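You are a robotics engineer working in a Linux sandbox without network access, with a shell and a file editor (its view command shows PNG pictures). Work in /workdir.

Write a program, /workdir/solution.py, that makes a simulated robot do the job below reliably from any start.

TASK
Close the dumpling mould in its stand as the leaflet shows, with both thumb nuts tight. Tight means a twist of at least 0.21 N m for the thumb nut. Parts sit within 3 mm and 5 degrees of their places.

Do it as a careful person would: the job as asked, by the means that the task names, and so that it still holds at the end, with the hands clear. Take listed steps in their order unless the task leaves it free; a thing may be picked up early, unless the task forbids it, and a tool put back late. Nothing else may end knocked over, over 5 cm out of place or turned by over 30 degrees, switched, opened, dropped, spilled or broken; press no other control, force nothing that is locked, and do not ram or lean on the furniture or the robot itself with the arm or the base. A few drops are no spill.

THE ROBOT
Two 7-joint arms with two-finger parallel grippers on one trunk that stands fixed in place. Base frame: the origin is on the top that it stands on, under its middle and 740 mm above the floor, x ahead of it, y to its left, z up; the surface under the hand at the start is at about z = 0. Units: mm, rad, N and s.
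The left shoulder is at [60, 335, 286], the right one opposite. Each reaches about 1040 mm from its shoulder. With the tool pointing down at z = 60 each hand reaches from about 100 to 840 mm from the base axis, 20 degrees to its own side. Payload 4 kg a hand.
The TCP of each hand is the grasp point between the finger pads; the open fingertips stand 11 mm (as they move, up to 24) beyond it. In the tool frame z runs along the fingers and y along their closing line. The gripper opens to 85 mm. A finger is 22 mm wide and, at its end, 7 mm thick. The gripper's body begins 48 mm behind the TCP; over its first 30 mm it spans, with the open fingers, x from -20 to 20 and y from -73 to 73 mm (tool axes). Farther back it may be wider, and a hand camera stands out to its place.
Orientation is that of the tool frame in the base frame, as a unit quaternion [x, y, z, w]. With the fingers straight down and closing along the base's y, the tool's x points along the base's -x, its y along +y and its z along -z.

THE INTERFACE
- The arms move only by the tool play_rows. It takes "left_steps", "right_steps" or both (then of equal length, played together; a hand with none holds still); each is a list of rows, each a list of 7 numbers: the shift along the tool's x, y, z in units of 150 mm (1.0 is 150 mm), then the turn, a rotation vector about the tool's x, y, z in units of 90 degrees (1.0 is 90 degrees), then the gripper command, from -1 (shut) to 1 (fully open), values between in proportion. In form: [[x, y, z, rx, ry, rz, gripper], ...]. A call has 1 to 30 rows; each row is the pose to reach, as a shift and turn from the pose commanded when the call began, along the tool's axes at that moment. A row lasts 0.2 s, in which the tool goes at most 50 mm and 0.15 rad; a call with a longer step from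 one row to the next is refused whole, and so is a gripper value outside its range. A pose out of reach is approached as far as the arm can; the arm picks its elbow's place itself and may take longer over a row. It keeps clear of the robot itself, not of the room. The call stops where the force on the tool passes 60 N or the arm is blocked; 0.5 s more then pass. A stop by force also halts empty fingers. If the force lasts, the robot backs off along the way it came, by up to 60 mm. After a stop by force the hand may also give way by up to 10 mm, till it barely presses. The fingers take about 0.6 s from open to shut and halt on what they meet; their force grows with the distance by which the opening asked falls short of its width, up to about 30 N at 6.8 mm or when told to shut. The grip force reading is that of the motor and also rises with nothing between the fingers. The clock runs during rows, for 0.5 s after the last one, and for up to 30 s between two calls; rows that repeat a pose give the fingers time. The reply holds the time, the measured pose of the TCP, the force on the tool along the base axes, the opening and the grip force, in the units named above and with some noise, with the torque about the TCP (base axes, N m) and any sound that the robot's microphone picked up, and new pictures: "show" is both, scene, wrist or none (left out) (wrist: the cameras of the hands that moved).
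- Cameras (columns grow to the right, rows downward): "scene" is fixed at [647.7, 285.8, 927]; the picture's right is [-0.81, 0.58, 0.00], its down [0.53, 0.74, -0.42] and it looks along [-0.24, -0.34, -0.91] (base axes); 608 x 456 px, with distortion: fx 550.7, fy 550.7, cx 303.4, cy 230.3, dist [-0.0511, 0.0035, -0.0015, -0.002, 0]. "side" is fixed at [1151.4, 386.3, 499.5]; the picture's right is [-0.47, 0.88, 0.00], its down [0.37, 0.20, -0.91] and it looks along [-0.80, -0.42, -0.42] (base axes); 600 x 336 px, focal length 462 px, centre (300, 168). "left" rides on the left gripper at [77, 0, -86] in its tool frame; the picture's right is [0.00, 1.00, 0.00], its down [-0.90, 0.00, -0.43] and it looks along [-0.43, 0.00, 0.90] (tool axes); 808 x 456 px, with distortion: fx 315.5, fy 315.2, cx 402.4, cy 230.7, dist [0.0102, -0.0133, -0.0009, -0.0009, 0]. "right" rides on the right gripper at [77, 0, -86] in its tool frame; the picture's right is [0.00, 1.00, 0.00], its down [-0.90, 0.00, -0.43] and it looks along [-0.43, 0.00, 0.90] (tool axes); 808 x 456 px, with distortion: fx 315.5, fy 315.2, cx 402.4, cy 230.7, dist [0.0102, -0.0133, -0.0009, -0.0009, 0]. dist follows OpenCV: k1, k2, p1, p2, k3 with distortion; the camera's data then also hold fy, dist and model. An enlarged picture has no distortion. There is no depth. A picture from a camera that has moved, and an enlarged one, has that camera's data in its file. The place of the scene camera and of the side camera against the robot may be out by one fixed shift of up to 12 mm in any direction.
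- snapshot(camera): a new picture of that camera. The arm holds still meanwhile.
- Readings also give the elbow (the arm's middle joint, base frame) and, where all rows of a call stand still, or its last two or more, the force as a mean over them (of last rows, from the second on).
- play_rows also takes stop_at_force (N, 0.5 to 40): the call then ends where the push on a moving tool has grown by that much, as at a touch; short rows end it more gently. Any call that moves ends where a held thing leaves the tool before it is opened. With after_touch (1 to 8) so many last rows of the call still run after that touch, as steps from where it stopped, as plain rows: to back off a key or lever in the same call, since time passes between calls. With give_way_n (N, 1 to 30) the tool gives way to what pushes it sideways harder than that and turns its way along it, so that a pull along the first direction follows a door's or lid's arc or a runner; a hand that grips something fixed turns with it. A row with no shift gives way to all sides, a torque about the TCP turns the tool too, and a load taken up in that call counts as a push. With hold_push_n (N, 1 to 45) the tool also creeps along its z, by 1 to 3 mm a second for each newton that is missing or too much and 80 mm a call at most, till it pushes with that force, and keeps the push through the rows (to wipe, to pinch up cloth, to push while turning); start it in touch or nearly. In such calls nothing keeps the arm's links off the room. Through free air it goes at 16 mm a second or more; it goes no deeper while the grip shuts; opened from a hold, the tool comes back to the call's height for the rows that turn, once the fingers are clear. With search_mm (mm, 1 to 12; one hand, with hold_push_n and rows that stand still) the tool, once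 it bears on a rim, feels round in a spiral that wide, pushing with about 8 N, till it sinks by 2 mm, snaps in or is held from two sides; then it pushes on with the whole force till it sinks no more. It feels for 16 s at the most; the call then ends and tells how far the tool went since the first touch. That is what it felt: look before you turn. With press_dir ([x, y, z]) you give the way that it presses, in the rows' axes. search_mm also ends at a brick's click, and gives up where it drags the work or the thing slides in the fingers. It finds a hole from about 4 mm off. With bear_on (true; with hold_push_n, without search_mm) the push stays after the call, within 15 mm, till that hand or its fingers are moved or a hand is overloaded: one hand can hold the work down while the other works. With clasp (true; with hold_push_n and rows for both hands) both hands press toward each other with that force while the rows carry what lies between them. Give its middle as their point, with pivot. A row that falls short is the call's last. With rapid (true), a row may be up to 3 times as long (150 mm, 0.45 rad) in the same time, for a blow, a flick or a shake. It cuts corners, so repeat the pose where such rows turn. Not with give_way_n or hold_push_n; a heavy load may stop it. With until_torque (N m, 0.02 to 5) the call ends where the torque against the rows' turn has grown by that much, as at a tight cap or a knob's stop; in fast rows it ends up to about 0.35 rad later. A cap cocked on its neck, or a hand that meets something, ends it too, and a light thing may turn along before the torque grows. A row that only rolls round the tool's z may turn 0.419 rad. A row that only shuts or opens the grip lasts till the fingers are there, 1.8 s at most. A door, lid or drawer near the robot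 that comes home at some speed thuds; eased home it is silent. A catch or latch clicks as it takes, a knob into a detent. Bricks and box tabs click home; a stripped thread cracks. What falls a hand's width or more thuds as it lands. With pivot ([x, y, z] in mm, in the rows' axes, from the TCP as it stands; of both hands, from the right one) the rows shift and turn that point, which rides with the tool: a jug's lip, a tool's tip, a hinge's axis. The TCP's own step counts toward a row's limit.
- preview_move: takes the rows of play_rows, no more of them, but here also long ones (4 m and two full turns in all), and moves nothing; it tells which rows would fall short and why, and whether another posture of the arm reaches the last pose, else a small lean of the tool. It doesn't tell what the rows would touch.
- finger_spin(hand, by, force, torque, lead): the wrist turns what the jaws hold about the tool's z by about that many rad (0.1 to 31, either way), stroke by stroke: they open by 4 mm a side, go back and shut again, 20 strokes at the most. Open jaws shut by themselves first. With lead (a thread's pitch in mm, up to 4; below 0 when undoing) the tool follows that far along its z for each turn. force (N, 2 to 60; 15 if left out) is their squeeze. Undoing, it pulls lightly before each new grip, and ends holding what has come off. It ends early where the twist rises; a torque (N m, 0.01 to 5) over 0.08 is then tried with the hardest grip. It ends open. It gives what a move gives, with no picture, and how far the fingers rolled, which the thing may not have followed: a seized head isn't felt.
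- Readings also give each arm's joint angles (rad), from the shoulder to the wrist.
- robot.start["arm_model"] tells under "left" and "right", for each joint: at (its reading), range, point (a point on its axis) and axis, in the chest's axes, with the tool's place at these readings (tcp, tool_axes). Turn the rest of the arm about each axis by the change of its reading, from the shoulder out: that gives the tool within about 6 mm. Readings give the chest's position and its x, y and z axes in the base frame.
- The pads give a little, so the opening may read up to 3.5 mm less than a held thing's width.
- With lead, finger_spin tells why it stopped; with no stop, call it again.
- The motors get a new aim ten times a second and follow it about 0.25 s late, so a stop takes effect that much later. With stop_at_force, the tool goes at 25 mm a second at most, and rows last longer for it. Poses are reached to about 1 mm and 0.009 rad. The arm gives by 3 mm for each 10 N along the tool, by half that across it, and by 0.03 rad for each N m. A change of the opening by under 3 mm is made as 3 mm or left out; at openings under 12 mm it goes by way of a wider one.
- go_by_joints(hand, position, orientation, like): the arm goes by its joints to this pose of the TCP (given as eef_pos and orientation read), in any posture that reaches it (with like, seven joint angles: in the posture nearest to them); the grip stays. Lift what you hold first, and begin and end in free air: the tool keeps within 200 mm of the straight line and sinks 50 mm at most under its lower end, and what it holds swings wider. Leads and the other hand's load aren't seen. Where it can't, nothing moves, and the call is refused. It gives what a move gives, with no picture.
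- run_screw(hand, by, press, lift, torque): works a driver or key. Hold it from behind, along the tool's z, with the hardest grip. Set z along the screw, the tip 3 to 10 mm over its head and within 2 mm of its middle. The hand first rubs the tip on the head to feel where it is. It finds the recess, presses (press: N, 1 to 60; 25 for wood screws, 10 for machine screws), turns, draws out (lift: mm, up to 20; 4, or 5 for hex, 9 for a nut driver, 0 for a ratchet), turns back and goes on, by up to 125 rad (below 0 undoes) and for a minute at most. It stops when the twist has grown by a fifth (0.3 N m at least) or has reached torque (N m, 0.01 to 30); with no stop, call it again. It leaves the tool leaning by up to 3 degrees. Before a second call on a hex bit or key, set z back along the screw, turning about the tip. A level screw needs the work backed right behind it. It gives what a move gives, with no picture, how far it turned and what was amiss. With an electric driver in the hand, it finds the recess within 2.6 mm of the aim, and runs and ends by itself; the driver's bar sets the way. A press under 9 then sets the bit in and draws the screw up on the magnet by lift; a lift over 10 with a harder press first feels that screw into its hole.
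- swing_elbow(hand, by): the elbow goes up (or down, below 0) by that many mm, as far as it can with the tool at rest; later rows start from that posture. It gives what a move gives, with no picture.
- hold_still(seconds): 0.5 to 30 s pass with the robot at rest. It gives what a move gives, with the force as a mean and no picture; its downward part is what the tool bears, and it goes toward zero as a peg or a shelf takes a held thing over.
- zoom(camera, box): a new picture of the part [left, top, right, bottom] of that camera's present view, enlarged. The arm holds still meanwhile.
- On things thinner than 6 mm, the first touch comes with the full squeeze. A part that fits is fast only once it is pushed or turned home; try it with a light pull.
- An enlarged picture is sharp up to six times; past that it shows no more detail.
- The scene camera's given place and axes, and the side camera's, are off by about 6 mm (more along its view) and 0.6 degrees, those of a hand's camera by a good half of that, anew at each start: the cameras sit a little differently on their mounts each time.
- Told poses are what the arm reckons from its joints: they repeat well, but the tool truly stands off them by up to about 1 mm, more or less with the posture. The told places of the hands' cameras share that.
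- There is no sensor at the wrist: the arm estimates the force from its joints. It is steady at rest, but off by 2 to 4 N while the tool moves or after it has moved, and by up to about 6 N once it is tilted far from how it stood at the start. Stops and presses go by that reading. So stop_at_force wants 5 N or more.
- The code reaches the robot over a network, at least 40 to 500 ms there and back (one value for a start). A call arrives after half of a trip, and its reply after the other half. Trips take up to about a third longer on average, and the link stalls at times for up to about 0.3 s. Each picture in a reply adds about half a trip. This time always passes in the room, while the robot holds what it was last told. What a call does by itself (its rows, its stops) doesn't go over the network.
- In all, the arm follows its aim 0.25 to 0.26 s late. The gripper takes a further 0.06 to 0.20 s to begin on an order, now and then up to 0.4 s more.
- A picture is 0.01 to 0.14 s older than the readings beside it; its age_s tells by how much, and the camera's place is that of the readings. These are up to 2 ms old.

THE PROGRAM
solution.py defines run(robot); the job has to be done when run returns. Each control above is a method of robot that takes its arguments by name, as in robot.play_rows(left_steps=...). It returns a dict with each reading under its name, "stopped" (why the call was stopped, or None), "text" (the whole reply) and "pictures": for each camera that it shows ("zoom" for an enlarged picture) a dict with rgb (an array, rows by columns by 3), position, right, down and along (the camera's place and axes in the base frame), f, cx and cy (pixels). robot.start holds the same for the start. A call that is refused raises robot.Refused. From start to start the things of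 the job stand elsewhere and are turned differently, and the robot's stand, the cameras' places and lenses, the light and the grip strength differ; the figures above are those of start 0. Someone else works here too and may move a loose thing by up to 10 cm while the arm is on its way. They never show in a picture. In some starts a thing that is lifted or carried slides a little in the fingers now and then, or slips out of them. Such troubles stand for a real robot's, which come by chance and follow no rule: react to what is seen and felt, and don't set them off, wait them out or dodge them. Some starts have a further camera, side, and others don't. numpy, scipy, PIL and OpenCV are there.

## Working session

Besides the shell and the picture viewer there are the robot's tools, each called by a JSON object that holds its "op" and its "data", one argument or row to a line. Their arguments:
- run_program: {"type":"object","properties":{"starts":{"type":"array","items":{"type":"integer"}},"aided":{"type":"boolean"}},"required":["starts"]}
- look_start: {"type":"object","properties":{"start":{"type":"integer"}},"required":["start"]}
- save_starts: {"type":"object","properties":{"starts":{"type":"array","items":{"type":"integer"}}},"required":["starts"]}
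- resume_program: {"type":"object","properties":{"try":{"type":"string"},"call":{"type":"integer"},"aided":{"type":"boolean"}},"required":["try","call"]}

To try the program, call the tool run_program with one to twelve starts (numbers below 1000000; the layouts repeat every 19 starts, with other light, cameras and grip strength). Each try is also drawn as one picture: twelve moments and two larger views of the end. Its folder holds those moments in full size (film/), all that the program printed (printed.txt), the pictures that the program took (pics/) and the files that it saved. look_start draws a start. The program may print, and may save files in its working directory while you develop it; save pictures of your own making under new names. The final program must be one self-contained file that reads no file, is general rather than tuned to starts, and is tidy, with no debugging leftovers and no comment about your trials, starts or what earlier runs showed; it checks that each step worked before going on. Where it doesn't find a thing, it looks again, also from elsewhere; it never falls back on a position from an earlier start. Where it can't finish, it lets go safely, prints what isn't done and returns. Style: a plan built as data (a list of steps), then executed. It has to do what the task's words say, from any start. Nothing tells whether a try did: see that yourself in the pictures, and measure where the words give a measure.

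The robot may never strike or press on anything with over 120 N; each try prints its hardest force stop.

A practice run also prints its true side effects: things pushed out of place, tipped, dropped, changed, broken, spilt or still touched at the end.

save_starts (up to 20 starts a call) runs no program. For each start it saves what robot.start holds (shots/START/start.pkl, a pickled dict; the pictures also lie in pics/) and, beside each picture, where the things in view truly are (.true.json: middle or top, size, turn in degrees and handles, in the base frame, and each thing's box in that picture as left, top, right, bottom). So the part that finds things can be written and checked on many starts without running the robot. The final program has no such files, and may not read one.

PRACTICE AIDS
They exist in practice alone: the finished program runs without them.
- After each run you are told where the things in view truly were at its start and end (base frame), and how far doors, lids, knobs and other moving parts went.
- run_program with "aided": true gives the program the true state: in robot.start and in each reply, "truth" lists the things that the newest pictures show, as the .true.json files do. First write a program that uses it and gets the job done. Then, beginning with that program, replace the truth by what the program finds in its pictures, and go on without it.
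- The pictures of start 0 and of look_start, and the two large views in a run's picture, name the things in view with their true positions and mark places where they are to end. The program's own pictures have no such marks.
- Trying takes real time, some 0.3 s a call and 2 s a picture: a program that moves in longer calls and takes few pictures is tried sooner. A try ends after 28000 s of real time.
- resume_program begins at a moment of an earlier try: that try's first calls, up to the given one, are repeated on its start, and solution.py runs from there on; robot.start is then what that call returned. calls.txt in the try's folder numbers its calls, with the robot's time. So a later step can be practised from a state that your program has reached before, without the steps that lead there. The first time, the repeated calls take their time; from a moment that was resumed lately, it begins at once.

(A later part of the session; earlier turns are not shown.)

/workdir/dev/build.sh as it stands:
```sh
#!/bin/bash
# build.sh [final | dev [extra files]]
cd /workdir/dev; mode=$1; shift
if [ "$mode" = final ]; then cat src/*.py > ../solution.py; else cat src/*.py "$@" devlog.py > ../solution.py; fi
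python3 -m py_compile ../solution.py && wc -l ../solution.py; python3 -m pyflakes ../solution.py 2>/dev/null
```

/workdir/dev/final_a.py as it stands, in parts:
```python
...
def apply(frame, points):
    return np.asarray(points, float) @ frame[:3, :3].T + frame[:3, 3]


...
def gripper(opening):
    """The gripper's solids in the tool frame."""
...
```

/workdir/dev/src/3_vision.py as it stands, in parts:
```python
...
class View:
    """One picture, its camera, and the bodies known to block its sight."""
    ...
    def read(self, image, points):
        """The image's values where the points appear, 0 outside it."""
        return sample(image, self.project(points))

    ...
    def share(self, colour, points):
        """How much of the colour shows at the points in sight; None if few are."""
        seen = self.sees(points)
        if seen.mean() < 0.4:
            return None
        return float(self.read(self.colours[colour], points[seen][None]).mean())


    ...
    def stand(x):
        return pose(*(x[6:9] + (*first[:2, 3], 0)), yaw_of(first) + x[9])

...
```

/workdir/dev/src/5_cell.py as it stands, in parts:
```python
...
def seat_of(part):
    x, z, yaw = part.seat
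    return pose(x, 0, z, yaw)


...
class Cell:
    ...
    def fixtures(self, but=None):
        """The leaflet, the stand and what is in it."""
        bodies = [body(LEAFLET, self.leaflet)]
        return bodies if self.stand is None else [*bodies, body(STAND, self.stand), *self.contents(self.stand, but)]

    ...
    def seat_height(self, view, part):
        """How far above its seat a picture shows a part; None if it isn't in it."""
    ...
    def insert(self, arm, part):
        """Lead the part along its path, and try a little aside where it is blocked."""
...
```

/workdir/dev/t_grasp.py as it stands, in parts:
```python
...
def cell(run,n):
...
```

```bash
cd /workdir/dev; cat src/2_shapes.py; sed -n 1,194p src/1_geometry.py
```

```text
# ---------------------------------------------------------------- the things
# Each thing's frame lies in the middle of its underside. The stand's x runs
# from the pink mark to the blue one; a half's x points out of its cavity.

FLOOR, RIM, SHOULDER, STUD_TOP = 14.0, 25.2, 66.0, 82.0
STUD_X, PLATE_THICKNESS, HALF_THICKNESS = 52.0, 6.0, 26.0
LEAFLET_SLANT = 62 * DEG
NUT_WIDTH = 30
CLOCK = np.arange(12) * 30 * DEG

BASE = Solid((-85, 85), (-60, 60), (0, FLOOR))
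BLOCK = Solid((-13, 13), (-26, 26), (0, 52))
SLAB = Solid((-68, 68), (-28, 28), (0, PLATE_THICKNESS))
KNURL = rod(0, 14.6, (5, 17))
STUDS = [rod(x, 4, (SHOULDER, STUD_TOP - 1)) for x in (-STUD_X, STUD_X)]
MARKS = {"pink": (-16, -46), "blue": (16, -46)}
POSTS = [rod(x, 8, (FLOOR, STUD_TOP)) for x in (-STUD_X, STUD_X)]

TABLE = Body(np.eye(4), [Solid((-2000, 2000), (-2000, 2000), (-100, 0))])

# A way to pinch a part: the point between the pads with the turn of the hand, the part's width
# there, how far the fingertips go beyond the point, and whether it can be seated when held so.
Pinch = namedtuple("Pinch", "frame width reach cost seats")


@dataclass(frozen=True, eq=False)
class Shape:
    """What is known beforehand about a kind of thing."""

    name: str
    solids: list        # the room that it takes up, its main solid first
    edges: callable     # its edges as seen from a point
    probes: list        # (colour, weight, points) groups that tell where it may stand
    period: float       # the turn after which it looks the same, 0 for a round thing
    colour: str = None
    figure: list = ()   # solids that make up its silhouette
    pinches: list = ()
    stances: list = ()  # turns with which it can be set down, in groups by the tumbles that are still to go
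    twins: list = ()    # other poses in which it looks much the same from above
    is_half: bool = False

    @cached_property
    def points(self):
        return np.vstack([solid.grid(7) for solid in self.solids] + [solid.corners for solid in self.figure])


def stand_edges(eye):
    edges = [outline(BASE, 4.1, eye, 4), rectangle(0, 0, RIM, 26.8, 26.8, 5),
             rectangle(0, 0, RIM, 32.7, 32.7, 5)]
    edges += [rectangle(x, y, FLOOR, 13, 8, 3) for x, y in MARKS.values()]
    for stud in STUDS:
        edges += [circle(stud.middle[0], SHOULDER, 8, 20), flanks(stud, eye, 4)]
    return np.vstack(edges)


def half_edges(eye):
    edges = outline(BLOCK, 1.25, eye, 1.5)
    x, y, z = edges[:, 0], np.abs(edges[:, 1]), edges[:, 2]
    return edges[~((x > 11) & (((y < 16) & (z > 50)) | ((y > 18.5) & (y < 24))))]


def plate_edges(eye):
    if eye[2] < 0:
        return np.vstack([rectangle(0, 0, 0, 68, 28, 4), circle(-STUD_X, 0, 4.9, 24),
                          circle(STUD_X, 0, 4.9, 24), circle(0, 0, 10.9, 24)])
    return np.vstack([rectangle(0, 0, 5.8, 68, 28, 4), circle(-STUD_X, 5.8, 4.9, 24),
                      circle(STUD_X, 5.8, 4.9, 24), circle(0, 32, 21, 20),
                      circle(0, 32, 18, 20), circle(0, 25, 10.9, 20)])


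def nut_edges(eye):
    if eye[2] < 0:
        return np.vstack([circle(0, 5.4, 14, 40), circle(0, -0.2, 9, 40), circle(0, -0.2, 4.1, 32)])
    return np.vstack([circle(0, 17.2, 14, 48), circle(0, 17.2, 4.1, 32)])


def block_stances(sides):
    return [[np.eye(4)], [turn(x=90 * DEG) @ pose(yaw=yaw) for yaw in sides], [DOWN]]


def half_shape(colour):
    probes = [(colour, 2.0, border(10, 23, 4, 2, 3) + border(10, 23, 49, 2, 2)),
              ("table", 0.3, border(35, 48, 0, 3, 4))]
    figure = [Solid((-13, -1), (-26, 26), (0, 52)), Solid((-13, 13), (-26, 26), (0, 24))]
    figure += [Solid((-13, x), (side * y, side * 26), (0, 52)) for x, y in ((5, 10), (13, 15)) for side in (-1, 1)]
    pinches = [Pinch(pose(0, 0, 26, yaw), 52, 6, 0, True) for yaw in CLOCK[::6]]
    pinches += [Pinch(pose(0, y, 26, yaw), 27, 9, 1.5, False) for y in (-14, 14) for yaw in CLOCK[3::6]]
    pinches += [Pinch(pose(0, y, 26) @ turn(x=side * 90 * DEG), 52, 6, 2, False) for y in (-14, 14) for side in (-1, 1)]
    return Shape(f"{colour} half", [BLOCK], half_edges, probes, math.pi, colour, figure, pinches,
                 block_stances(CLOCK[::3]), [HALF_TURN], is_half=True)


def on_leaflet(xs, heights):
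    return [(x, h * math.cos(LEAFLET_SLANT), h * math.sin(LEAFLET_SLANT)) for x in xs for h in heights]


STAND = Shape(
    "stand",
    [Solid((-82, 82), (-57, 57), (0, FLOOR - 0.5)), Solid((-32.2, 32.2), (-32.2, 32.2), (0, RIM - 0.5))]
    + [rod(x, 7.8, (0, SHOULDER - 0.3)) for x in (-STUD_X, STUD_X)]
    + [rod(x, 3.5, (0, STUD_TOP)) for x in (-STUD_X, STUD_X)],
    stand_edges,
    [("dark", 1.0, border(79, 54, 12, 6, 5)), ("table", 0.7, border(95, 70, 6, 6, 5))],
    math.pi)
PINK, BLUE = half_shape("pink"), half_shape("blue")
PLATE = Shape(
    "funnel plate",
    [Solid((-68, 68), (-28, 28), (0, 5.5)), rod(0, 20.7, (0, 24.5))],
    plate_edges,
    [("light", 1.0, border(64, 24, 6, 7, 3)), ("table", 1.0, border(75, 35, 5, 7, 4))],
    math.pi, "light", [SLAB, rod(0, 21, (0, 32))],
    [Pinch(pose(0, 0, 21, yaw), 42, 10, 0.8 * abs(math.cos(yaw)), True) for yaw in CLOCK]
    + [Pinch(pose(0, 0, 3, yaw), 56, 4, 3, False) for yaw in CLOCK[::6]],
    # Upright; on its side; so far from upside down that it tips on to its side; upside down.
    [[turn(x=side * angle * DEG) for side in (-1, 1)] for angle in (0, 105, 132, 180)])
NUT = Shape(
    "thumb nut", [KNURL, rod(0, 9, (0, 5))], nut_edges,
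    [("brass", 1.0, ring(0, 0, 16, 10.5, 12)), ("table", 0.7, ring(0, 0, 10, 23, 12))],
    0, "brass", [KNURL, rod(0, 9, (0, 5))],
    [Pinch(pose(0, 0, 11, yaw), NUT_WIDTH, 4, 0, True) for yaw in CLOCK],
    block_stances(CLOCK), [pose(z=17) @ DOWN])
LEAFLET = Shape(
    "leaflet", [Solid((-220, 220), (0, 110), (0, 325))], None,
    [("table", 1.0, [(x, -14, 0) for x in np.linspace(-195, 195, 9)]),
     ("table", 0.3, [(x, y, 0) for x in (-226, 226) for y in (0, 15)]),
     ("light", 1.0, on_leaflet(np.linspace(-198, 198, 9), (12, 146, 262))),
     ("dark", 1.0, on_leaflet((74, 174), (32,)) + on_leaflet((74, 124, 174), (106,))
      + on_leaflet((-66, -6, 14), (52,)))],
    2 * math.pi)


def body(shape, frame):
    """A thing's solids at its place."""
    if shape is LEAFLET:
        frame = frame @ turn(x=LEAFLET_SLANT - math.pi / 2)
    return Body(frame, shape.solids)


def finger_tip(opening):
    """How far the fingertips stand beyond the TCP."""
    return 24 - 54 * (1 - math.sqrt(1 - ((opening / 2 - 5) / 57) ** 2))


def gripper(opening):
    """The gripper's solids in the tool frame."""
    inner, tip = opening / 2, finger_tip(opening)
    solids = [Solid((-21, 21), (-42, 42), (-80, -47))]
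    for side in (-1, 1):
        for half_x, ys, zs in ((11, (0.3, 7.5), (-38, 0)), (9, (7, 14), (-38, -11)),
                               (14, (-2, 24), (-60, -37)), (16, (10, 42), (-85, -44))):
            solids.append(Solid((-half_x, half_x), [side * (inner + y) for y in ys], np.add(zs, tip)))
    return solids


WRIST = [Solid((45, 100), (-25, 25), (-125, -66)), Solid((30, 100), (-50, 50), (-210, -125)),
         rod(0, 55, (-370, -80))]
MAST = [Solid((-200, 25), (-35, 35), (0, 900)), rod(55, 70, (0, 130))]
COLUMN = [rod(0, 70, (0, 450))]


"""Close the dumpling mould in its stand and tighten both thumb nuts.

The parts are found by their colours and placed by fitting their outlines to
pictures from the hand cameras, which are first calibrated on the stand.
Lengths are in mm, angles in rad; a pose is a 4 x 4 matrix in the base frame.
"""
import itertools
import math
from collections import namedtuple
from dataclasses import dataclass
from functools import cached_property, lru_cache

import cv2
import numpy as np
from numpy.linalg import inv, norm
from scipy.ndimage import gaussian_filter
from scipy.optimize import least_squares
from scipy.spatial.transform import Rotation

DEG = math.pi / 180
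DOWN = np.diag([-1.0, 1.0, -1.0, 1.0])
HALF_TURN = np.diag([-1.0, -1.0, 1.0, 1.0])


class Trouble(Exception):
    """Something went wrong that a fresh attempt at the step may mend."""


# ---------------------------------------------------------------- geometry

def pose(x=0.0, y=0.0, z=0.0, yaw=0.0):
    c, s = math.cos(yaw), math.sin(yaw)
    return np.array([[c, -s, 0, x], [s, c, 0, y], [0, 0, 1, z], [0, 0, 0, 1.0]])


def twist(six):
    """The pose made of a shift and a rotation vector."""
    result = pose(*six[:3])
    result[:3, :3] = Rotation.from_rotvec(six[3:]).as_matrix()
    return result


def untwist(frame):
    return np.r_[frame[:3, 3], Rotation.from_matrix(frame[:3, :3]).as_rotvec()]


def turn(x=0.0, y=0.0, z=0.0):
    return twist([0, 0, 0, x, y, z])


def apply(frame, points):
    return np.asarray(points, float) @ frame[:3, :3].T + frame[:3, 3]


def wrap(angle):
    return (angle + math.pi) % (2 * math.pi) - math.pi


def yaw_of(frame):
    return math.atan2(frame[1, 0] - frame[0, 1], frame[0, 0] + frame[1, 1])


def tilt_of(frame):
    return math.acos(np.clip(frame[2, 2], -1, 1))


def apart(a, b):
    """Distance between two poses, seen from above."""
    return norm(a[:2, 3] - b[:2, 3])


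def ring(x, y, z, radius, count):
    angles = np.arange(count) * 2 * math.pi / count
    return [(x + radius * math.cos(a), y + radius * math.sin(a), z) for a in angles]


def border(half_x, half_y, z, count_x, count_y):
    """Points round a level rectangle."""
    xs, ys = np.linspace(-half_x, half_x, count_x), np.linspace(-half_y, half_y, count_y)
    return [(x, y, z) for x in xs for y in ys if abs(x) == half_x or abs(y) == half_y]


class Solid:
    """An upright box, or the cylinder within it, in the frame of its owner."""

    def __init__(self, xs, ys, zs, cylinder=False):
        self.low, self.high = np.array([sorted(xs), sorted(ys), sorted(zs)], float).T
        self.middle, self.half = (self.low + self.high) / 2, (self.high - self.low) / 2
        self.cylinder = cylinder

    def grown(self, margin):
        return Solid(*zip(self.low - margin, self.high + margin), self.cylinder)

    @cached_property
    def corners(self):
        if self.cylinder:
            return np.vstack([ring(*self.middle[:2], z, self.half[0], 20) for z in (self.low[2], self.high[2])])
        return np.array(list(itertools.product(*zip(self.low, self.high))))

    def grid(self, spacing):
        """Points all over the surface."""
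        counts = np.ceil(2 * self.half / spacing).astype(int) + 1
        unit = np.array(list(itertools.product(*[np.linspace(-1, 1, n) for n in counts])))
        unit = unit[np.abs(unit).max(1) == 1]
        if self.cylinder:
            unit[:, :2] /= np.maximum(norm(unit[:, :2], axis=1), 1)[:, None]
        return self.middle + unit * self.half

    def distance(self, points):
        out = np.abs(points - self.middle) - self.half
        if self.cylinder:
            out = np.c_[norm(points[:, :2] - self.middle[:2], axis=1) - self.half[0], out[:, 2]]
        return norm(np.maximum(out, 0), axis=1) + np.minimum(out.max(1), 0)

    def hides(self, eye, points):
        rays = points - eye
        rays[np.abs(rays) < 1e-9] = 1e-9
        a, b = (self.low - eye) / rays, (self.high - eye) / rays
        enter, leave = np.minimum(a, b).max(1), np.maximum(a, b).min(1)
        if self.cylinder:
            offset, flat = eye[:2] - self.middle[:2], (rays[:, :2] ** 2).sum(1)
            nearest = -(rays[:, :2] @ offset) / flat
            chord = nearest ** 2 - (offset @ offset - self.half[0] ** 2) / flat
            chord = np.where(chord > 0, np.sqrt(np.abs(chord)), -1.0)
            enter, leave = np.maximum(enter, nearest - chord), np.minimum(leave, nearest + chord)
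        return np.maximum(enter, 0) < np.minimum(leave, 1 - 1.0 / norm(rays, axis=1)) - 0.003


Body = namedtuple("Body", "frame solids")


def grown(bodies, margin):
    return [Body(frame, [solid.grown(margin) for solid in solids]) for frame, solids in bodies]


def clearance(points, bodies):
    """The least distance from the points to the bodies."""
    least = math.inf
    for frame, solids in bodies:
        local = apply(inv(frame), points)
        least = min(least, *(solid.distance(local).min() for solid in solids))
    return least


def rod(x, radius, zs):
    return Solid((x - radius, x + radius), (-radius, radius), zs, cylinder=True)


# Edges are arrays whose rows hold a point and the direction of the edge there.

def line(a, b, spacing):
    a, b = np.array(a, float), np.array(b, float)
    length = norm(b - a)
    along = np.linspace(1.5, length - 1.5, max(2, round(length / spacing)))[:, None]
    return np.c_[a + along * (b - a) / length, np.tile((b - a) / length, (len(along), 1))]


def rectangle(x, y, z, half_x, half_y, spacing):
    corners = [(x + i * half_x, y + j * half_y, z) for i, j in ((-1, -1), (1, -1), (1, 1), (-1, 1))]
    return np.vstack([line(corners[k - 1], corners[k], spacing) for k in range(4)])


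def circle(x, z, radius, count):
    out = np.array(ring(0, 0, 0, 1, count))
    return np.c_[out * radius + (x, 0, z), np.cross((0, 0, 1), out)]


def outline(box, rounding, eye, spacing):
    """The silhouette of a box with rounded edges, running anticlockwise as seen."""
    half, lines = box.half - rounding, []
    for k, a, b in itertools.product(range(3), (-1, 1), (-1, 1)):
        along, first, second = np.roll(np.eye(3), -k, axis=0) * [[1], [a], [b]]
        middle = box.middle + (first + second) * half
        sight = eye - middle
        if (sight @ first > rounding) == (sight @ second > rounding):
            continue
        out = np.cross(along, sight)
        out *= np.sign(out @ (first + second)) / norm(out)
        along = along * np.sign(np.cross(along, sight) @ out) * (half[k] - rounding / 2)
        lines.append(line(middle + rounding * out - along, middle + rounding * out + along, spacing))
    return np.vstack(lines)


def flanks(cylinder, eye, spacing):
    """The two straight sides of a cylinder's silhouette."""
    sight = eye[:2] - cylinder.middle[:2]
    spread = math.acos(min(1.0, cylinder.half[0] / norm(sight)))
    lines = []
    for angle in math.atan2(sight[1], sight[0]) + np.array([-spread, spread]):
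        xy = cylinder.middle[:2] + cylinder.half[0] * np.array([math.cos(angle), math.sin(angle)])
        lines.append(line((*xy, cylinder.low[2]), (*xy, cylinder.high[2]), spacing))
    return np.vstack(lines)
```

```bash
cd /workdir/dev; cat t_side.py | head -30; ls ../runs | tail -50 | tr '\n' ' '; cat src/3_vision.py
```

```text
import sys, json, cv2, numpy as np, math
sys.path.insert(0,'/workdir'); import solution as S
np.set_printoptions(suppress=True,precision=2,linewidth=200)
CAM=S.pose(77,0,-86); a=np.array([[0,1,0],[-0.9026,0,-0.4305],[-0.4305,0,0.9026]]).T; CAM[:3,:3]=a
def view(run,n,hand,mount=None,gap=70):
    p=json.load(open(f'/workdir/runs/{run}/pics/{n:03d}_{hand}.json')); p['rgb']=cv2.imread(f'/workdir/runs/{run}/pics/{n:03d}_{hand}.png')[:,:,::-1]
    v=S.View(p,mount); v.tool=v.told@np.linalg.inv(CAM); v.blockers=[S.Body(v.tool,S.gripper(gap))]; return v
def calib(run,ns,hand,stand):
    ss=[]
    for n in ns:
        v=view(run,n,hand,None,85); ss.append((v,S.best_of(S.fit(S.STAND,v,stand@S.pose(z=z),S.UNCALIBRATED,reach=6) for z in (0,6,-6))))
    return S.calibrate(ss)
if __name__=='__main__':
    run='031_start1008'; mount,stand,mis=calib(run,(15,19,23),'right',S.pose(278,51,0,-109*S.DEG)); print(mount,mis)
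    known=[S.body(S.STAND,stand)]; alike=S.grown([S.Body(stand,S.POSTS)],1.5); shape=S.BLUE
    for ns in ((143,147,151,154),(211,214,217,223),(249,252,256,259),(315,319,322,325),(376,379,382,385),(438,441,444,450)):
        vs=[view(run,n,'right',mount) for n in ns]
        mid=np.mean([v.tool[:3,3] for v in vs],0); mid[2]=26
        mid=S.blot(shape,vs,mid,60,np.arange(2,110,4.),alike)[1]
        sil=[S.Silhouette(v,shape,mid,known,alike) for v in vs]
        sc,fr=S.locate(shape,sil,[S.TABLE,*known]); print(ns,f'{sc:.3f}',fr[:3,3],'z',fr[:3,2],'x',fr[:3,0])
        c=S.pose(z=26)
        for r in ([0,0,0],[90,0,0],[180,0,0],[-90,0,0]):
            print('    ',r,[round(S.overlap(shape,fr@c@S.turn(*np.radians(r))@S.pose(yaw=y)@np.linalg.inv(c),sil),3) for y in (0,math.pi)])
029_start231 029_start232 029_start237 029_start239 029_start242 029_start3 029_start7 030_start11 030_start2 030_start231 030_start239 030_start242 030_start7 031_start1000 031_start1001 031_start1002 031_start1003 031_start1004 031_start1005 031_start1006 031_start1007 031_start1008 031_start1009 031_start1010 031_start1011 032_start300 032_start301 032_start302 032_start303 032_start304 032_start305 032_start306 032_start307 032_start308 032_start309 032_start310 032_start311 034_start307 034_start400 034_start401 034_start402 034_start403 034_start404 034_start405 034_start406 034_start407 034_start408 034_start409 034_start413 035_start408 # ---------------------------------------------------------------- seeing

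Fit = namedtuple("Fit", "frame quality count matches")


class View:
    """One picture, its camera, and the bodies known to block its sight."""

    def __init__(self, picture, mount=None, blockers=()):
        self.picture, self.mount, self.blockers = picture, mount, list(blockers)
        self.rgb = np.asarray(picture["rgb"], np.float32)
        u, _, v = np.linalg.svd(np.array([picture[k] for k in ("right", "down", "along")], float).T)
        self.told = pose(*picture["position"])
        self.told[:3, :3] = u @ v
        self.camera = self.told if mount is None else self.told @ twist(mount)

    @property
    def eye(self):
        return self.camera[:3, 3]

    def project(self, points, camera=None):
        """Pixels of points; those that the lens can't see land far outside."""
        local = apply(inv(self.camera if camera is None else camera), points)
        x, y = (local[..., k] / np.maximum(local[..., 2], 1e-3) for k in (0, 1))
        lens = self.picture
        k1, k2, p1, p2, k3 = lens.get("dist", (0, 0, 0, 0, 0))
        r = np.minimum(x * x + y * y, 2.6)
        swell = 1 + r * (k1 + r * (k2 + r * k3))
        u = x * swell + 2 * p1 * x * y + p2 * (r + 2 * x * x)
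        v = y * swell + 2 * p2 * x * y + p1 * (r + 2 * y * y)
        pixels = np.stack([lens["f"] * u + lens["cx"], lens.get("fy", lens["f"]) * v + lens["cy"]], -1)
        return np.where((r < 2.6)[..., None], pixels, -1e4)

    @cached_property
    def shade(self):
        return cv2.GaussianBlur(16 * np.sqrt(self.rgb), (0, 0), 0.7)

    @cached_property
    def colours(self):
        """For each colour a map from 0 to 1, judged against the table's own tan."""
        level = np.log(cv2.GaussianBlur(self.rgb, (0, 0), 0.8) + 8)
        tones = np.dstack([level[..., 0] - level[..., 1], level[..., 2] - level[..., 1], level[..., 1]])
        red, blue, bright = cv2.split(tones - table_tone(tones[::4, ::4].reshape(-1, 3)))

        def ramp(value, none, full):
            return np.clip((value - none) / (full - none), 0, 1)

        grey = ramp(blue, 0.06, 0.13) * ramp(blue, 0.6, 0.45) * ramp(red, 0.25, 0.1)
        brass = ramp(blue, -0.15, -0.4)
        glare = ramp(bright, 0.3, 0.45) * cv2.dilate(brass, np.ones((41, 41)))
        return {"table": ramp(np.abs(blue), 0.15, 0.08) * ramp(np.abs(red), 0.25, 0.15),
                "dark": grey * ramp(bright, -0.2, -0.45),
                "light": np.maximum(grey * ramp(bright, -0.65, -0.4), ramp(bright, 0.35, 0.5) * (1 - brass)),
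                "pink": ramp(red, 0.15, 0.55) * ramp(blue, 0.05, 0.25),
                "blue": ramp(blue, 0.35, 0.6) * ramp(red, -0.1, -0.27),
                "brass": np.maximum(brass, glare)}

    def mask(self, bodies):
        """1 where none of the bodies covers the picture, else 0."""
        clear = np.ones(self.rgb.shape[:2], np.float32)
        for frame, solids in bodies:
            for solid in solids:
                pixels = self.project(apply(frame, solid.grid(max(solid.half) / 3)))
                pixels = pixels[pixels[:, 0] > -9e3]
                if len(pixels) > 2:
                    cv2.fillConvexPoly(clear, cv2.convexHull(pixels.round().astype(np.int32)), 0)
        return clear

    def read(self, image, points):
        """The image's values where the points appear, 0 outside it."""
        return sample(image, self.project(points))

    def sees(self, points, bodies=()):
        pixels = self.project(points)
        seen = ((pixels > 3) & (pixels < np.array(self.rgb.shape[1::-1]) - 4)).all(1)
        for frame, solids in [*self.blockers, *bodies]:
            eye, local = apply(inv(frame), self.eye), apply(inv(frame), points)
            for solid in solids:
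                seen &= ~solid.hides(eye, local)
        return seen

    def share(self, colour, points):
        """How much of the colour shows at the points in sight; None if few are."""
        seen = self.sees(points)
        if seen.mean() < 0.4:
            return None
        return float(self.read(self.colours[colour], points[seen][None]).mean())


def table_tone(tones):
    """The table's (red, blue, bright) among a picture's: it is the yellowest common tone, brass aside."""
    tones = tones[tones[:, 1] > -0.55]
    tone = np.median(tones[tones[:, 1] <= np.percentile(tones[:, 1], 10)], 0)
    for _ in range(4):
        tone = np.median(tones[(np.abs(tones - tone)[:, :2] < (0.15, 0.09)).all(1)], 0)
    return tone


def sample(image, pixels):
    return cv2.remap(image, pixels.astype(np.float32), None, cv2.INTER_LINEAR)


def search(shape, views, around, radius, cell, known=(), count=1):
    """The likeliest places (score, pose) of a thing standing on the table."""
    span = max(norm(np.array(points)[:, :2], axis=1).max() for _, _, points in shape.probes)
    size, pad = 2 * math.ceil(radius / cell) + 1, math.ceil(span / cell) + 1
    axis = (np.arange(size + 2 * pad) - size // 2 - pad) * cell
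    xs, ys = np.meshgrid(around[0] + axis, around[1] + axis, indexing="ij")
    masks = [view.mask([*view.blockers, *known]) for view in views]
    layers = {}
    for colour, z in {(colour, p[2]) for colour, _, points in shape.probes for p in points}:
        points = np.stack([xs, ys, np.full(xs.shape, z)], -1)
        total, weight = 0.02 * 0.4, 0.02
        for view, mask in zip(views, masks):
            both = view.read(np.dstack([view.colours[colour] * mask, mask]), points)
            total, weight = total + both[..., 0], weight + both[..., 1]
        layers[colour, z] = cv2.GaussianBlur(total / weight, (0, 0), 0.8)

    best, best_yaw = np.zeros((size, size)), np.zeros((size, size))
    turns = max(1, math.ceil(shape.period / min(10 * DEG, 1.5 * cell / span)))
    for yaw in np.arange(turns) * shape.period / turns:
        score = 1.0
        for colour, weight, points in shape.probes:
            cells = np.round(apply(pose(yaw=yaw), points)[:, :2] / cell).astype(int) + pad
            total = sum(layers[colour, p[2]][i:i + size, j:j + size] for p, (i, j) in zip(points, cells))
            score = score * (total / len(points)) ** weight
        best_yaw[score > best] = yaw
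        best = np.maximum(best, score)

    xs, ys, places = xs[pad:-pad, pad:-pad], ys[pad:-pad, pad:-pad], []
    for _ in range(count):
        at = np.unravel_index(best.argmax(), best.shape)
        places.append((float(best[at]), pose(xs[at], ys[at], 0, best_yaw[at])))
        best[np.hypot(xs - xs[at], ys - ys[at]) < 0.9 * span] = 0
    return places


def find_edges(image, pixels, normals, reach, signed):
    """Offsets along the normals to the edges nearby, and how strong these are."""
    steps = np.arange(-reach - 1.5, reach + 1.51, 0.5)
    lanes = pixels[:, None] + normals[:, None] * steps[:, None]
    side = (normals[:, ::-1] * (1, -1))[:, None]
    profile = sum(sample(image, lanes + k * side) for k in (-1, 0, 1)) / 3
    change = profile[:, :-2] - profile[:, 2:]
    change, steps = (np.maximum(change, 0) if signed else norm(change, axis=2)), steps[1:-1]
    before, here, after = change[:, :-2], change[:, 1:-1], change[:, 2:]
    merit = here * (here >= before) * (here >= after) * np.exp(-(steps[1:-1] / reach) ** 2)
    at = np.arange(len(pixels)), merit.argmax(1)
    bend = np.minimum(before[at] - 2 * here[at] + after[at], -1e-6)
    offsets = steps[1:-1][at[1]] + 0.25 * np.clip((before[at] - after[at]) / bend, -1, 1)
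    return offsets, here[at] * (merit[at] > 0)


def fit(shape, view, guess, spread, known=(), reach=4.0):
    """Move a thing's edges onto the picture's; spread is the doubt about the guess."""
    spread, state = np.array(spread, float), np.zeros(6)
    schedule = [reach]
    while schedule[-1] > 0.5:
        schedule.append(schedule[-1] * 0.7)
    for reach in schedule + schedule[-1:]:
        frame = guess @ twist(state)
        edges = shape.edges(apply(inv(frame), view.eye))
        others = [] if shape.is_half else [body(shape, frame)]
        edges = edges[view.sees(apply(frame, edges[:, :3]), [*known, *others])]
        if len(edges) < 15:
            return Fit(frame, 0.0, 0, None)
        points = edges[:, :3]
        pixels = view.project(apply(frame, points))
        along = view.project(apply(frame, points + 0.1 * edges[:, 3:])) - pixels
        normals = along[:, ::-1] * (-1, 1) / np.maximum(norm(along, axis=1), 1e-9)[:, None]
        scale = view.picture["f"] / norm(frame[:3, 3] - view.eye)
        by_colour = shape.is_half and reach > 0.9
        image = 100 * view.colours[shape.colour] if by_colour else view.shade
        offsets, strength = find_edges(image, pixels, normals, max(1.5, reach * scale), by_colour)
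        trust = np.clip((strength - 1.5) / 5, 0, 1)
        slopes = np.stack([((view.project(apply(guess @ twist(state + nudge), points)) - pixels) * normals).sum(1)
                           for nudge in 1e-4 * np.eye(6)], 1) / 1e-4
        step, tolerance = np.zeros(6), max(0.4, 0.3 * reach * scale)
        for width in (3, 2, 1, 1, 1):
            weights = trust / (1 + ((offsets - slopes @ step) / (width * tolerance)) ** 2) ** 2 / (1 + tolerance) ** 2
            step = np.linalg.solve(slopes.T @ (slopes * weights[:, None]) + np.diag(spread ** -2),
                                   slopes.T @ (weights * offsets) - state / spread ** 2)
        state += step
    good = (np.abs(offsets - slopes @ step) < max(0.8, 0.5 * scale)) & (strength > 3)
    matches = points[good], (pixels + normals * offsets[:, None])[good], normals[good]
    return Fit(guess @ twist(state), float(good.mean()), int(good.sum()), matches)


def best_of(fits):
    return max(fits, key=lambda result: result.quality)


def calibrate(sightings):
    """The camera's error on its mount, from (view, fit) pairs of the standing stand."""
    first = sightings[0][1].frame
    spread = np.r_[4, 4, 7, [0.4 * DEG] * 3, 20, 20, 0.4, 0.1, [0.25] * 3 * len(sightings)]

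    def stand(x):
        return pose(*(x[6:9] + (*first[:2, 3], 0)), yaw_of(first) + x[9])

    def errors(x):
        parts = [x / spread]
        for (view, found), shift in zip(sightings, x[10:].reshape(-1, 3)):
            points, pixels, normals = found.matches
            seen = view.project(apply(stand(x), points) + shift, view.told @ twist(x[:6]))
            parts.append(((seen - pixels) * normals).sum(1))
        return np.concatenate(parts)

    result = least_squares(errors, np.zeros(len(spread)), x_scale=spread)
    return result.x[:6], stand(result.x), float(np.sqrt(np.mean(result.fun ** 2)))


def marks_agree(view, stand):
    """Positive if the stand's marks show where this pose has them, negative if turned round."""
    total = 0.0
    for sign, frame in ((1, stand), (-1, stand @ HALF_TURN)):
        for colour, (x, y) in MARKS.items():
            total += sign * (view.share(colour, apply(frame, ring(x, y - 1, FLOOR, 4.5, 8))) or 0)
    return total


def shows_mouth(view, shape, frame):
    """Whether the camera, from behind a half with this pose, looks through the mouth of its cavity."""
    x, y, z = apply(inv(frame), view.eye) - (9, 0, 52)
    mouth = view.share(shape.colour, apply(frame, [(i, j, 52) for i in (8, 10) for j in (-5, 0, 5)]))
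    cheeks = view.share(shape.colour, apply(frame, [(i, j, 52) for i in (-2, 4) for j in (-17.5, 17.5)]))
    if -x < max(0.27 * z, 0.8 * abs(y)) or mouth is None or cheeks is None:
        return False
    return cheeks > 0.55 and mouth < 0.3 * cheeks


def blot(shape, views, around, radius, heights, alike):
    """The point (share, xyz) round which most of a part's colour shows, leaving out what looks alike."""
    axis = np.arange(-radius, radius + 1, 4.0)
    points = np.stack(np.meshgrid(around[0] + axis, around[1] + axis, heights, indexing="ij"), -1)
    votes = np.mean([view.read(view.colours[shape.colour] * view.mask([*view.blockers, *alike]),
                               points.reshape(len(axis), -1, 3)) for view in views], 0)
    votes = gaussian_filter(votes.reshape(points.shape[:3]) ** 2, shape.solids[0].half[1] / 8)
    at = np.unravel_index(votes.argmax(), votes.shape)
    return float(votes[at]), points[at]


class Silhouette:
    """What a picture shows of a part's colour, laid out on the level plane through its middle."""

    SIZE = 141

    def __init__(self, view, shape, middle, known, alike):
        self.eye, self.middle = view.eye, middle
        self.cell = 3.2 * norm(shape.solids[0].half) / self.SIZE
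        axis = (np.arange(self.SIZE) - self.SIZE // 2) * self.cell
        points = middle + np.stack(np.meshgrid(axis, axis, 0), -1)[:, :, 0]
        self.weight = view.read(view.mask(alike), points)
        self.weight *= view.sees(points.reshape(-1, 3), known).reshape(self.weight.shape)
        self.colour = self.weight * view.read(view.colours[shape.colour], points)
        self.area = self.colour.sum()

    def compare(self, hulls):
        """The areas that the picture and the hulls both cover, and that either covers."""
        cover = np.zeros_like(self.weight)
        for hull in hulls:
            rays = hull - self.eye
            flat = self.eye + rays * (self.middle[2] - self.eye[2]) / np.minimum(rays[:, 2:], -5) - self.middle
            corners = 16 * (flat[:, :2] / self.cell + self.SIZE // 2)
            cv2.fillConvexPoly(cover, cv2.convexHull(corners.astype(np.int32)), 1, shift=4)
        both = np.vdot(cover, self.colour)
        return both, self.area + np.vdot(cover, self.weight) - both


def overlap(shape, frame, silhouettes):
    """How well a part's pose agrees with the silhouettes, from 0 to 1."""
    hulls = [apply(frame, solid.corners) for solid in shape.figure]
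    both, either = np.sum([silhouette.compare(hulls) for silhouette in silhouettes], 0)
    return float(both / max(either, 1.0))


def locate(shape, silhouettes, supports, expected):
    """The (overlap, pose) of a part that may lie any way up, flat on the table or on one of the supports.

    Where the pictures leave it open, its top is taken to point the same way as in the expected pose.
    """
    main = shape.solids[0]
    foot, nudges = pose(*-main.middle), np.diag(np.r_[1, 1, 1, [1.3 / norm(main.half)] * 3])
    cube = [twist([0, 0, 0, *vector]) for vector in Rotation.create_group("O").as_rotvec()]

    def rate(frame):
        return overlap(shape, frame @ foot, silhouettes), frame

    def polish(score, frame, nudges):
        for nudge in np.vstack([nudges, -nudges] * 2):
            nudged = twist(nudge) @ frame
            nudged[:3, 3] = frame[:3, 3] + nudge[:3]
            score, frame = max((score, frame), rate(nudged), key=lambda pair: pair[0])
        return score, frame

    def winnow(frames, rounds, nudges):
        rated = [rate(frame) for frame in frames]
        for count, size in rounds:
            rated = [polish(*pair, size * nudges) for pair in sorted(rated, key=lambda pair: -pair[0])[:count]]
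        return rated

    def laid_flat(frame):
        stance = max(itertools.chain(*shape.stances), key=lambda stance: stance[2] @ frame[2])
        flat = pose(*frame[:3, 3], yaw_of(frame @ inv(stance))) @ stance
        lowest = apply(flat @ foot, shape.points)[:, 2].min()
        return pose(z=-lowest) @ flat if lowest < 8 else flat

    def credit(frame):
        gap = abs(clearance(apply(frame @ foot, shape.points), supports))
        return 0.006 * frame[:2, 2] @ expected[:2, 2] - 0.01 * min(5, gap)

    turns = [pose(yaw=k * 22.5 * DEG) @ side for k in range(4) for side in cube]
    turns += [twist([0, 0, 0, *vector]) for vector in Rotation.random(200, random_state=0).as_rotvec()]
    rough = winnow([pose(*silhouettes[0].middle) @ way for way in turns], ((48, 5), (24, 3), (10, 2), (5, 1)), nudges)
    twins = [max(rough, key=lambda pair: pair[0])[1] @ side for side in cube]
    rounds = (12, 2), (8, 1), (8, 0.5)
    choices = [(score + 0.04, frame) for score, frame in winnow(map(laid_flat, twins), rounds, nudges[[0, 1, 5]])]
    choices += winnow(twins, rounds, nudges)
    score, best = max(((score + credit(frame), frame) for score, frame in choices), key=lambda pair: pair[0])
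    return score, best @ foot
```

```bash
cd /workdir/dev; ./build.sh final; cat > t_pink.py <<'E'
import sys,re,glob,pickle; sys.path.insert(0,'/workdir'); import solution as S, numpy as np, cv2
from t_grasp import cell
def view_at(run,n,c,L,tx):
    d=L[n]; hand=d['kw']['camera']; p=dict(d['pictures'][hand]); p['rgb']=cv2.imdecode(np.frombuffer(p['rgb'],np.uint8),1)
    ms=[m for m in re.finditer(r'\[(\d+) t\d+\] calibrate\(%s\) -> None \[(.*?)\] \[(.*?)\]'%hand,tx) if int(m[1])<=n]
    mount=np.r_[list(map(float,ms[-1][2].split())),np.radians(list(map(float,ms[-1][3].split())))]
    a=[a for a in c.arms if a.hand==hand][0]
    return S.View(p,mount,[S.Body(a.tool,S.gripper(a.gap))])
if __name__=='__main__':
  for f in sorted(glob.glob('/workdir/runs/03[24]_*')+glob.glob('/workdir/runs/02[89]_*')):
    run=f.split('/')[-1]
    try: tx=open(f+'/trace.txt').read(); ms=list(re.finditer(r'\[(\d+) t\d+\] confirm\(_, blue half\) -> (.*)',tx))
    except OSError: continue
    for m in ms:
        n=int(m[1]); c,L=cell(run,n); c.seated=[S.PINK_HALF,S.BLUE_HALF]
        v=view_at(run,n,c,L,tx); part=S.PINK_HALF; seat=c.stand@S.seat_of(part)
        r=S.fit(S.PINK,v,seat,S.IN_SEAT,c.fixtures(but=part),reach=3)
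        top=[p for p in S.PINK.probes[0][2] if p[2]>26]
        print(run,n,m[2],'pink',c.seat_height(v,part),f'q{r.quality:.2f} n{r.count}',v.share('pink',S.apply(r.frame,top)))
E
python3 t_pink.py
```

```text
1780 ../solution.py
028_start0 185 0.06  pink -0.07937142082674598 q1.00 n64 1.0
028_start1 258 0.77  pink 0.2656352947894387 q1.00 n62 1.0
028_start2 170 0.34  pink 0.680440244611983 q1.00 n90 1.0
028_start231 113 1.20  pink 1.0757587977975458 q1.00 n63 1.0
028_start232 187 1.45  pink 1.113922133813185 q1.00 n62 1.0
028_start234 230 -0.77  pink 0.21327532476755806 q1.00 n90 1.0
028_start238 275 1.93  pink 1.0122732961355698 q1.00 n62 1.0
028_start239 166 0.73  pink 1.326465850314591 q1.00 n92 1.0
028_start240 154 0.43  pink 0.6157772546547129 q1.00 n62 1.0
028_start242 214 0.91  pink 0.9657148398225566 q1.00 n62 1.0
028_start246 157 0.59  pink 0.48052078231816253 q1.00 n64 1.0
029_start10 188 0.28  pink 0.46282918320338773 q1.00 n62 1.0
029_start11 133 1.14  pink 1.5850032661999531 q1.00 n92 1.0
029_start231 143 0.82  pink 1.0875725983447033 q1.00 n62 1.0
029_start232 208 1.52  pink 1.142178783521416 q1.00 n62 1.0
029_start237 207 1.45  pink 1.8330428723265548 q1.00 n92 1.0
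029_start239 409 0.36  pink 0.638808063048943 q1.00 n90 1.0
029_start242 159 1.31  pink 0.7834126032509712 q1.00 n62 1.0
029_start3 147 0.24  pink 0.9534439267657895 q1.00 n90 1.0
029_start7 143 0.62  pink 0.4242318955102977 q1.00 n63 1.0
032_start300 151 1.55  pink 2.18295094437444 q1.00 n92 1.0
032_start301 278 0.44  pink 0.8897961003544328 q1.00 n64 1.0
032_start301 415 0.71  pink 1.840095123583291 q1.00 n92 1.0
032_start302 240 0.24  pink 0.6782221262320043 q1.00 n64 1.0
032_start303 143 0.91  pink 1.0871406378977593 q1.00 n90 1.0
032_start304 134 0.47  pink 0.34607806660674 q0.98 n62 1.0
032_start305 174 0.40  pink 0.2250831961266293 q1.00 n62 1.0
032_start306 205 0.47  pink 0.4173552366305593 q1.00 n90 1.0
032_start306 271 0.24  pink 0.21070203358591932 q1.00 n90 1.0
032_start308 142 0.80  pink 1.4417621628206074 q1.00 n91 1.0
032_start309 167 0.53  pink 0.9469356636238881 q1.00 n64 1.0
032_start311 182 1.28  pink 1.8733310270914085 q1.00 n92 1.0
034_start307 91 -0.78  pink 0.11664849583135961 q1.00 n90 1.0
034_start400 221 0.79  pink 0.6648918364558316 q1.00 n90 1.0
034_start401 81 0.37  pink 1.192138273894761 q1.00 n90 1.0
034_start402 80 0.46  pink 1.1764063373530007 q1.00 n90 1.0
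034_start403 85 0.90  pink 1.4934592214100544 q1.00 n92 1.0
034_start404 97 -0.14  pink -0.148924798789988 q1.00 n62 1.0
034_start405 104 -0.25  pink 0.2654309245247486 q1.00 n90 1.0
034_start406 75 1.27  pink 0.34393988613178905 q1.00 n62 1.0
034_start407 82 -1.08  pink -0.026869048566489084 q1.00 n90 1.0
034_start408 242 0.07  pink None q0.41 n37 0.0
034_start409 98 0.80  pink 0.8066757730058978 q1.00 n62 1.0
034_start413 91 0.06  pink 0.8734185934416114 q1.00 n90 1.0
```

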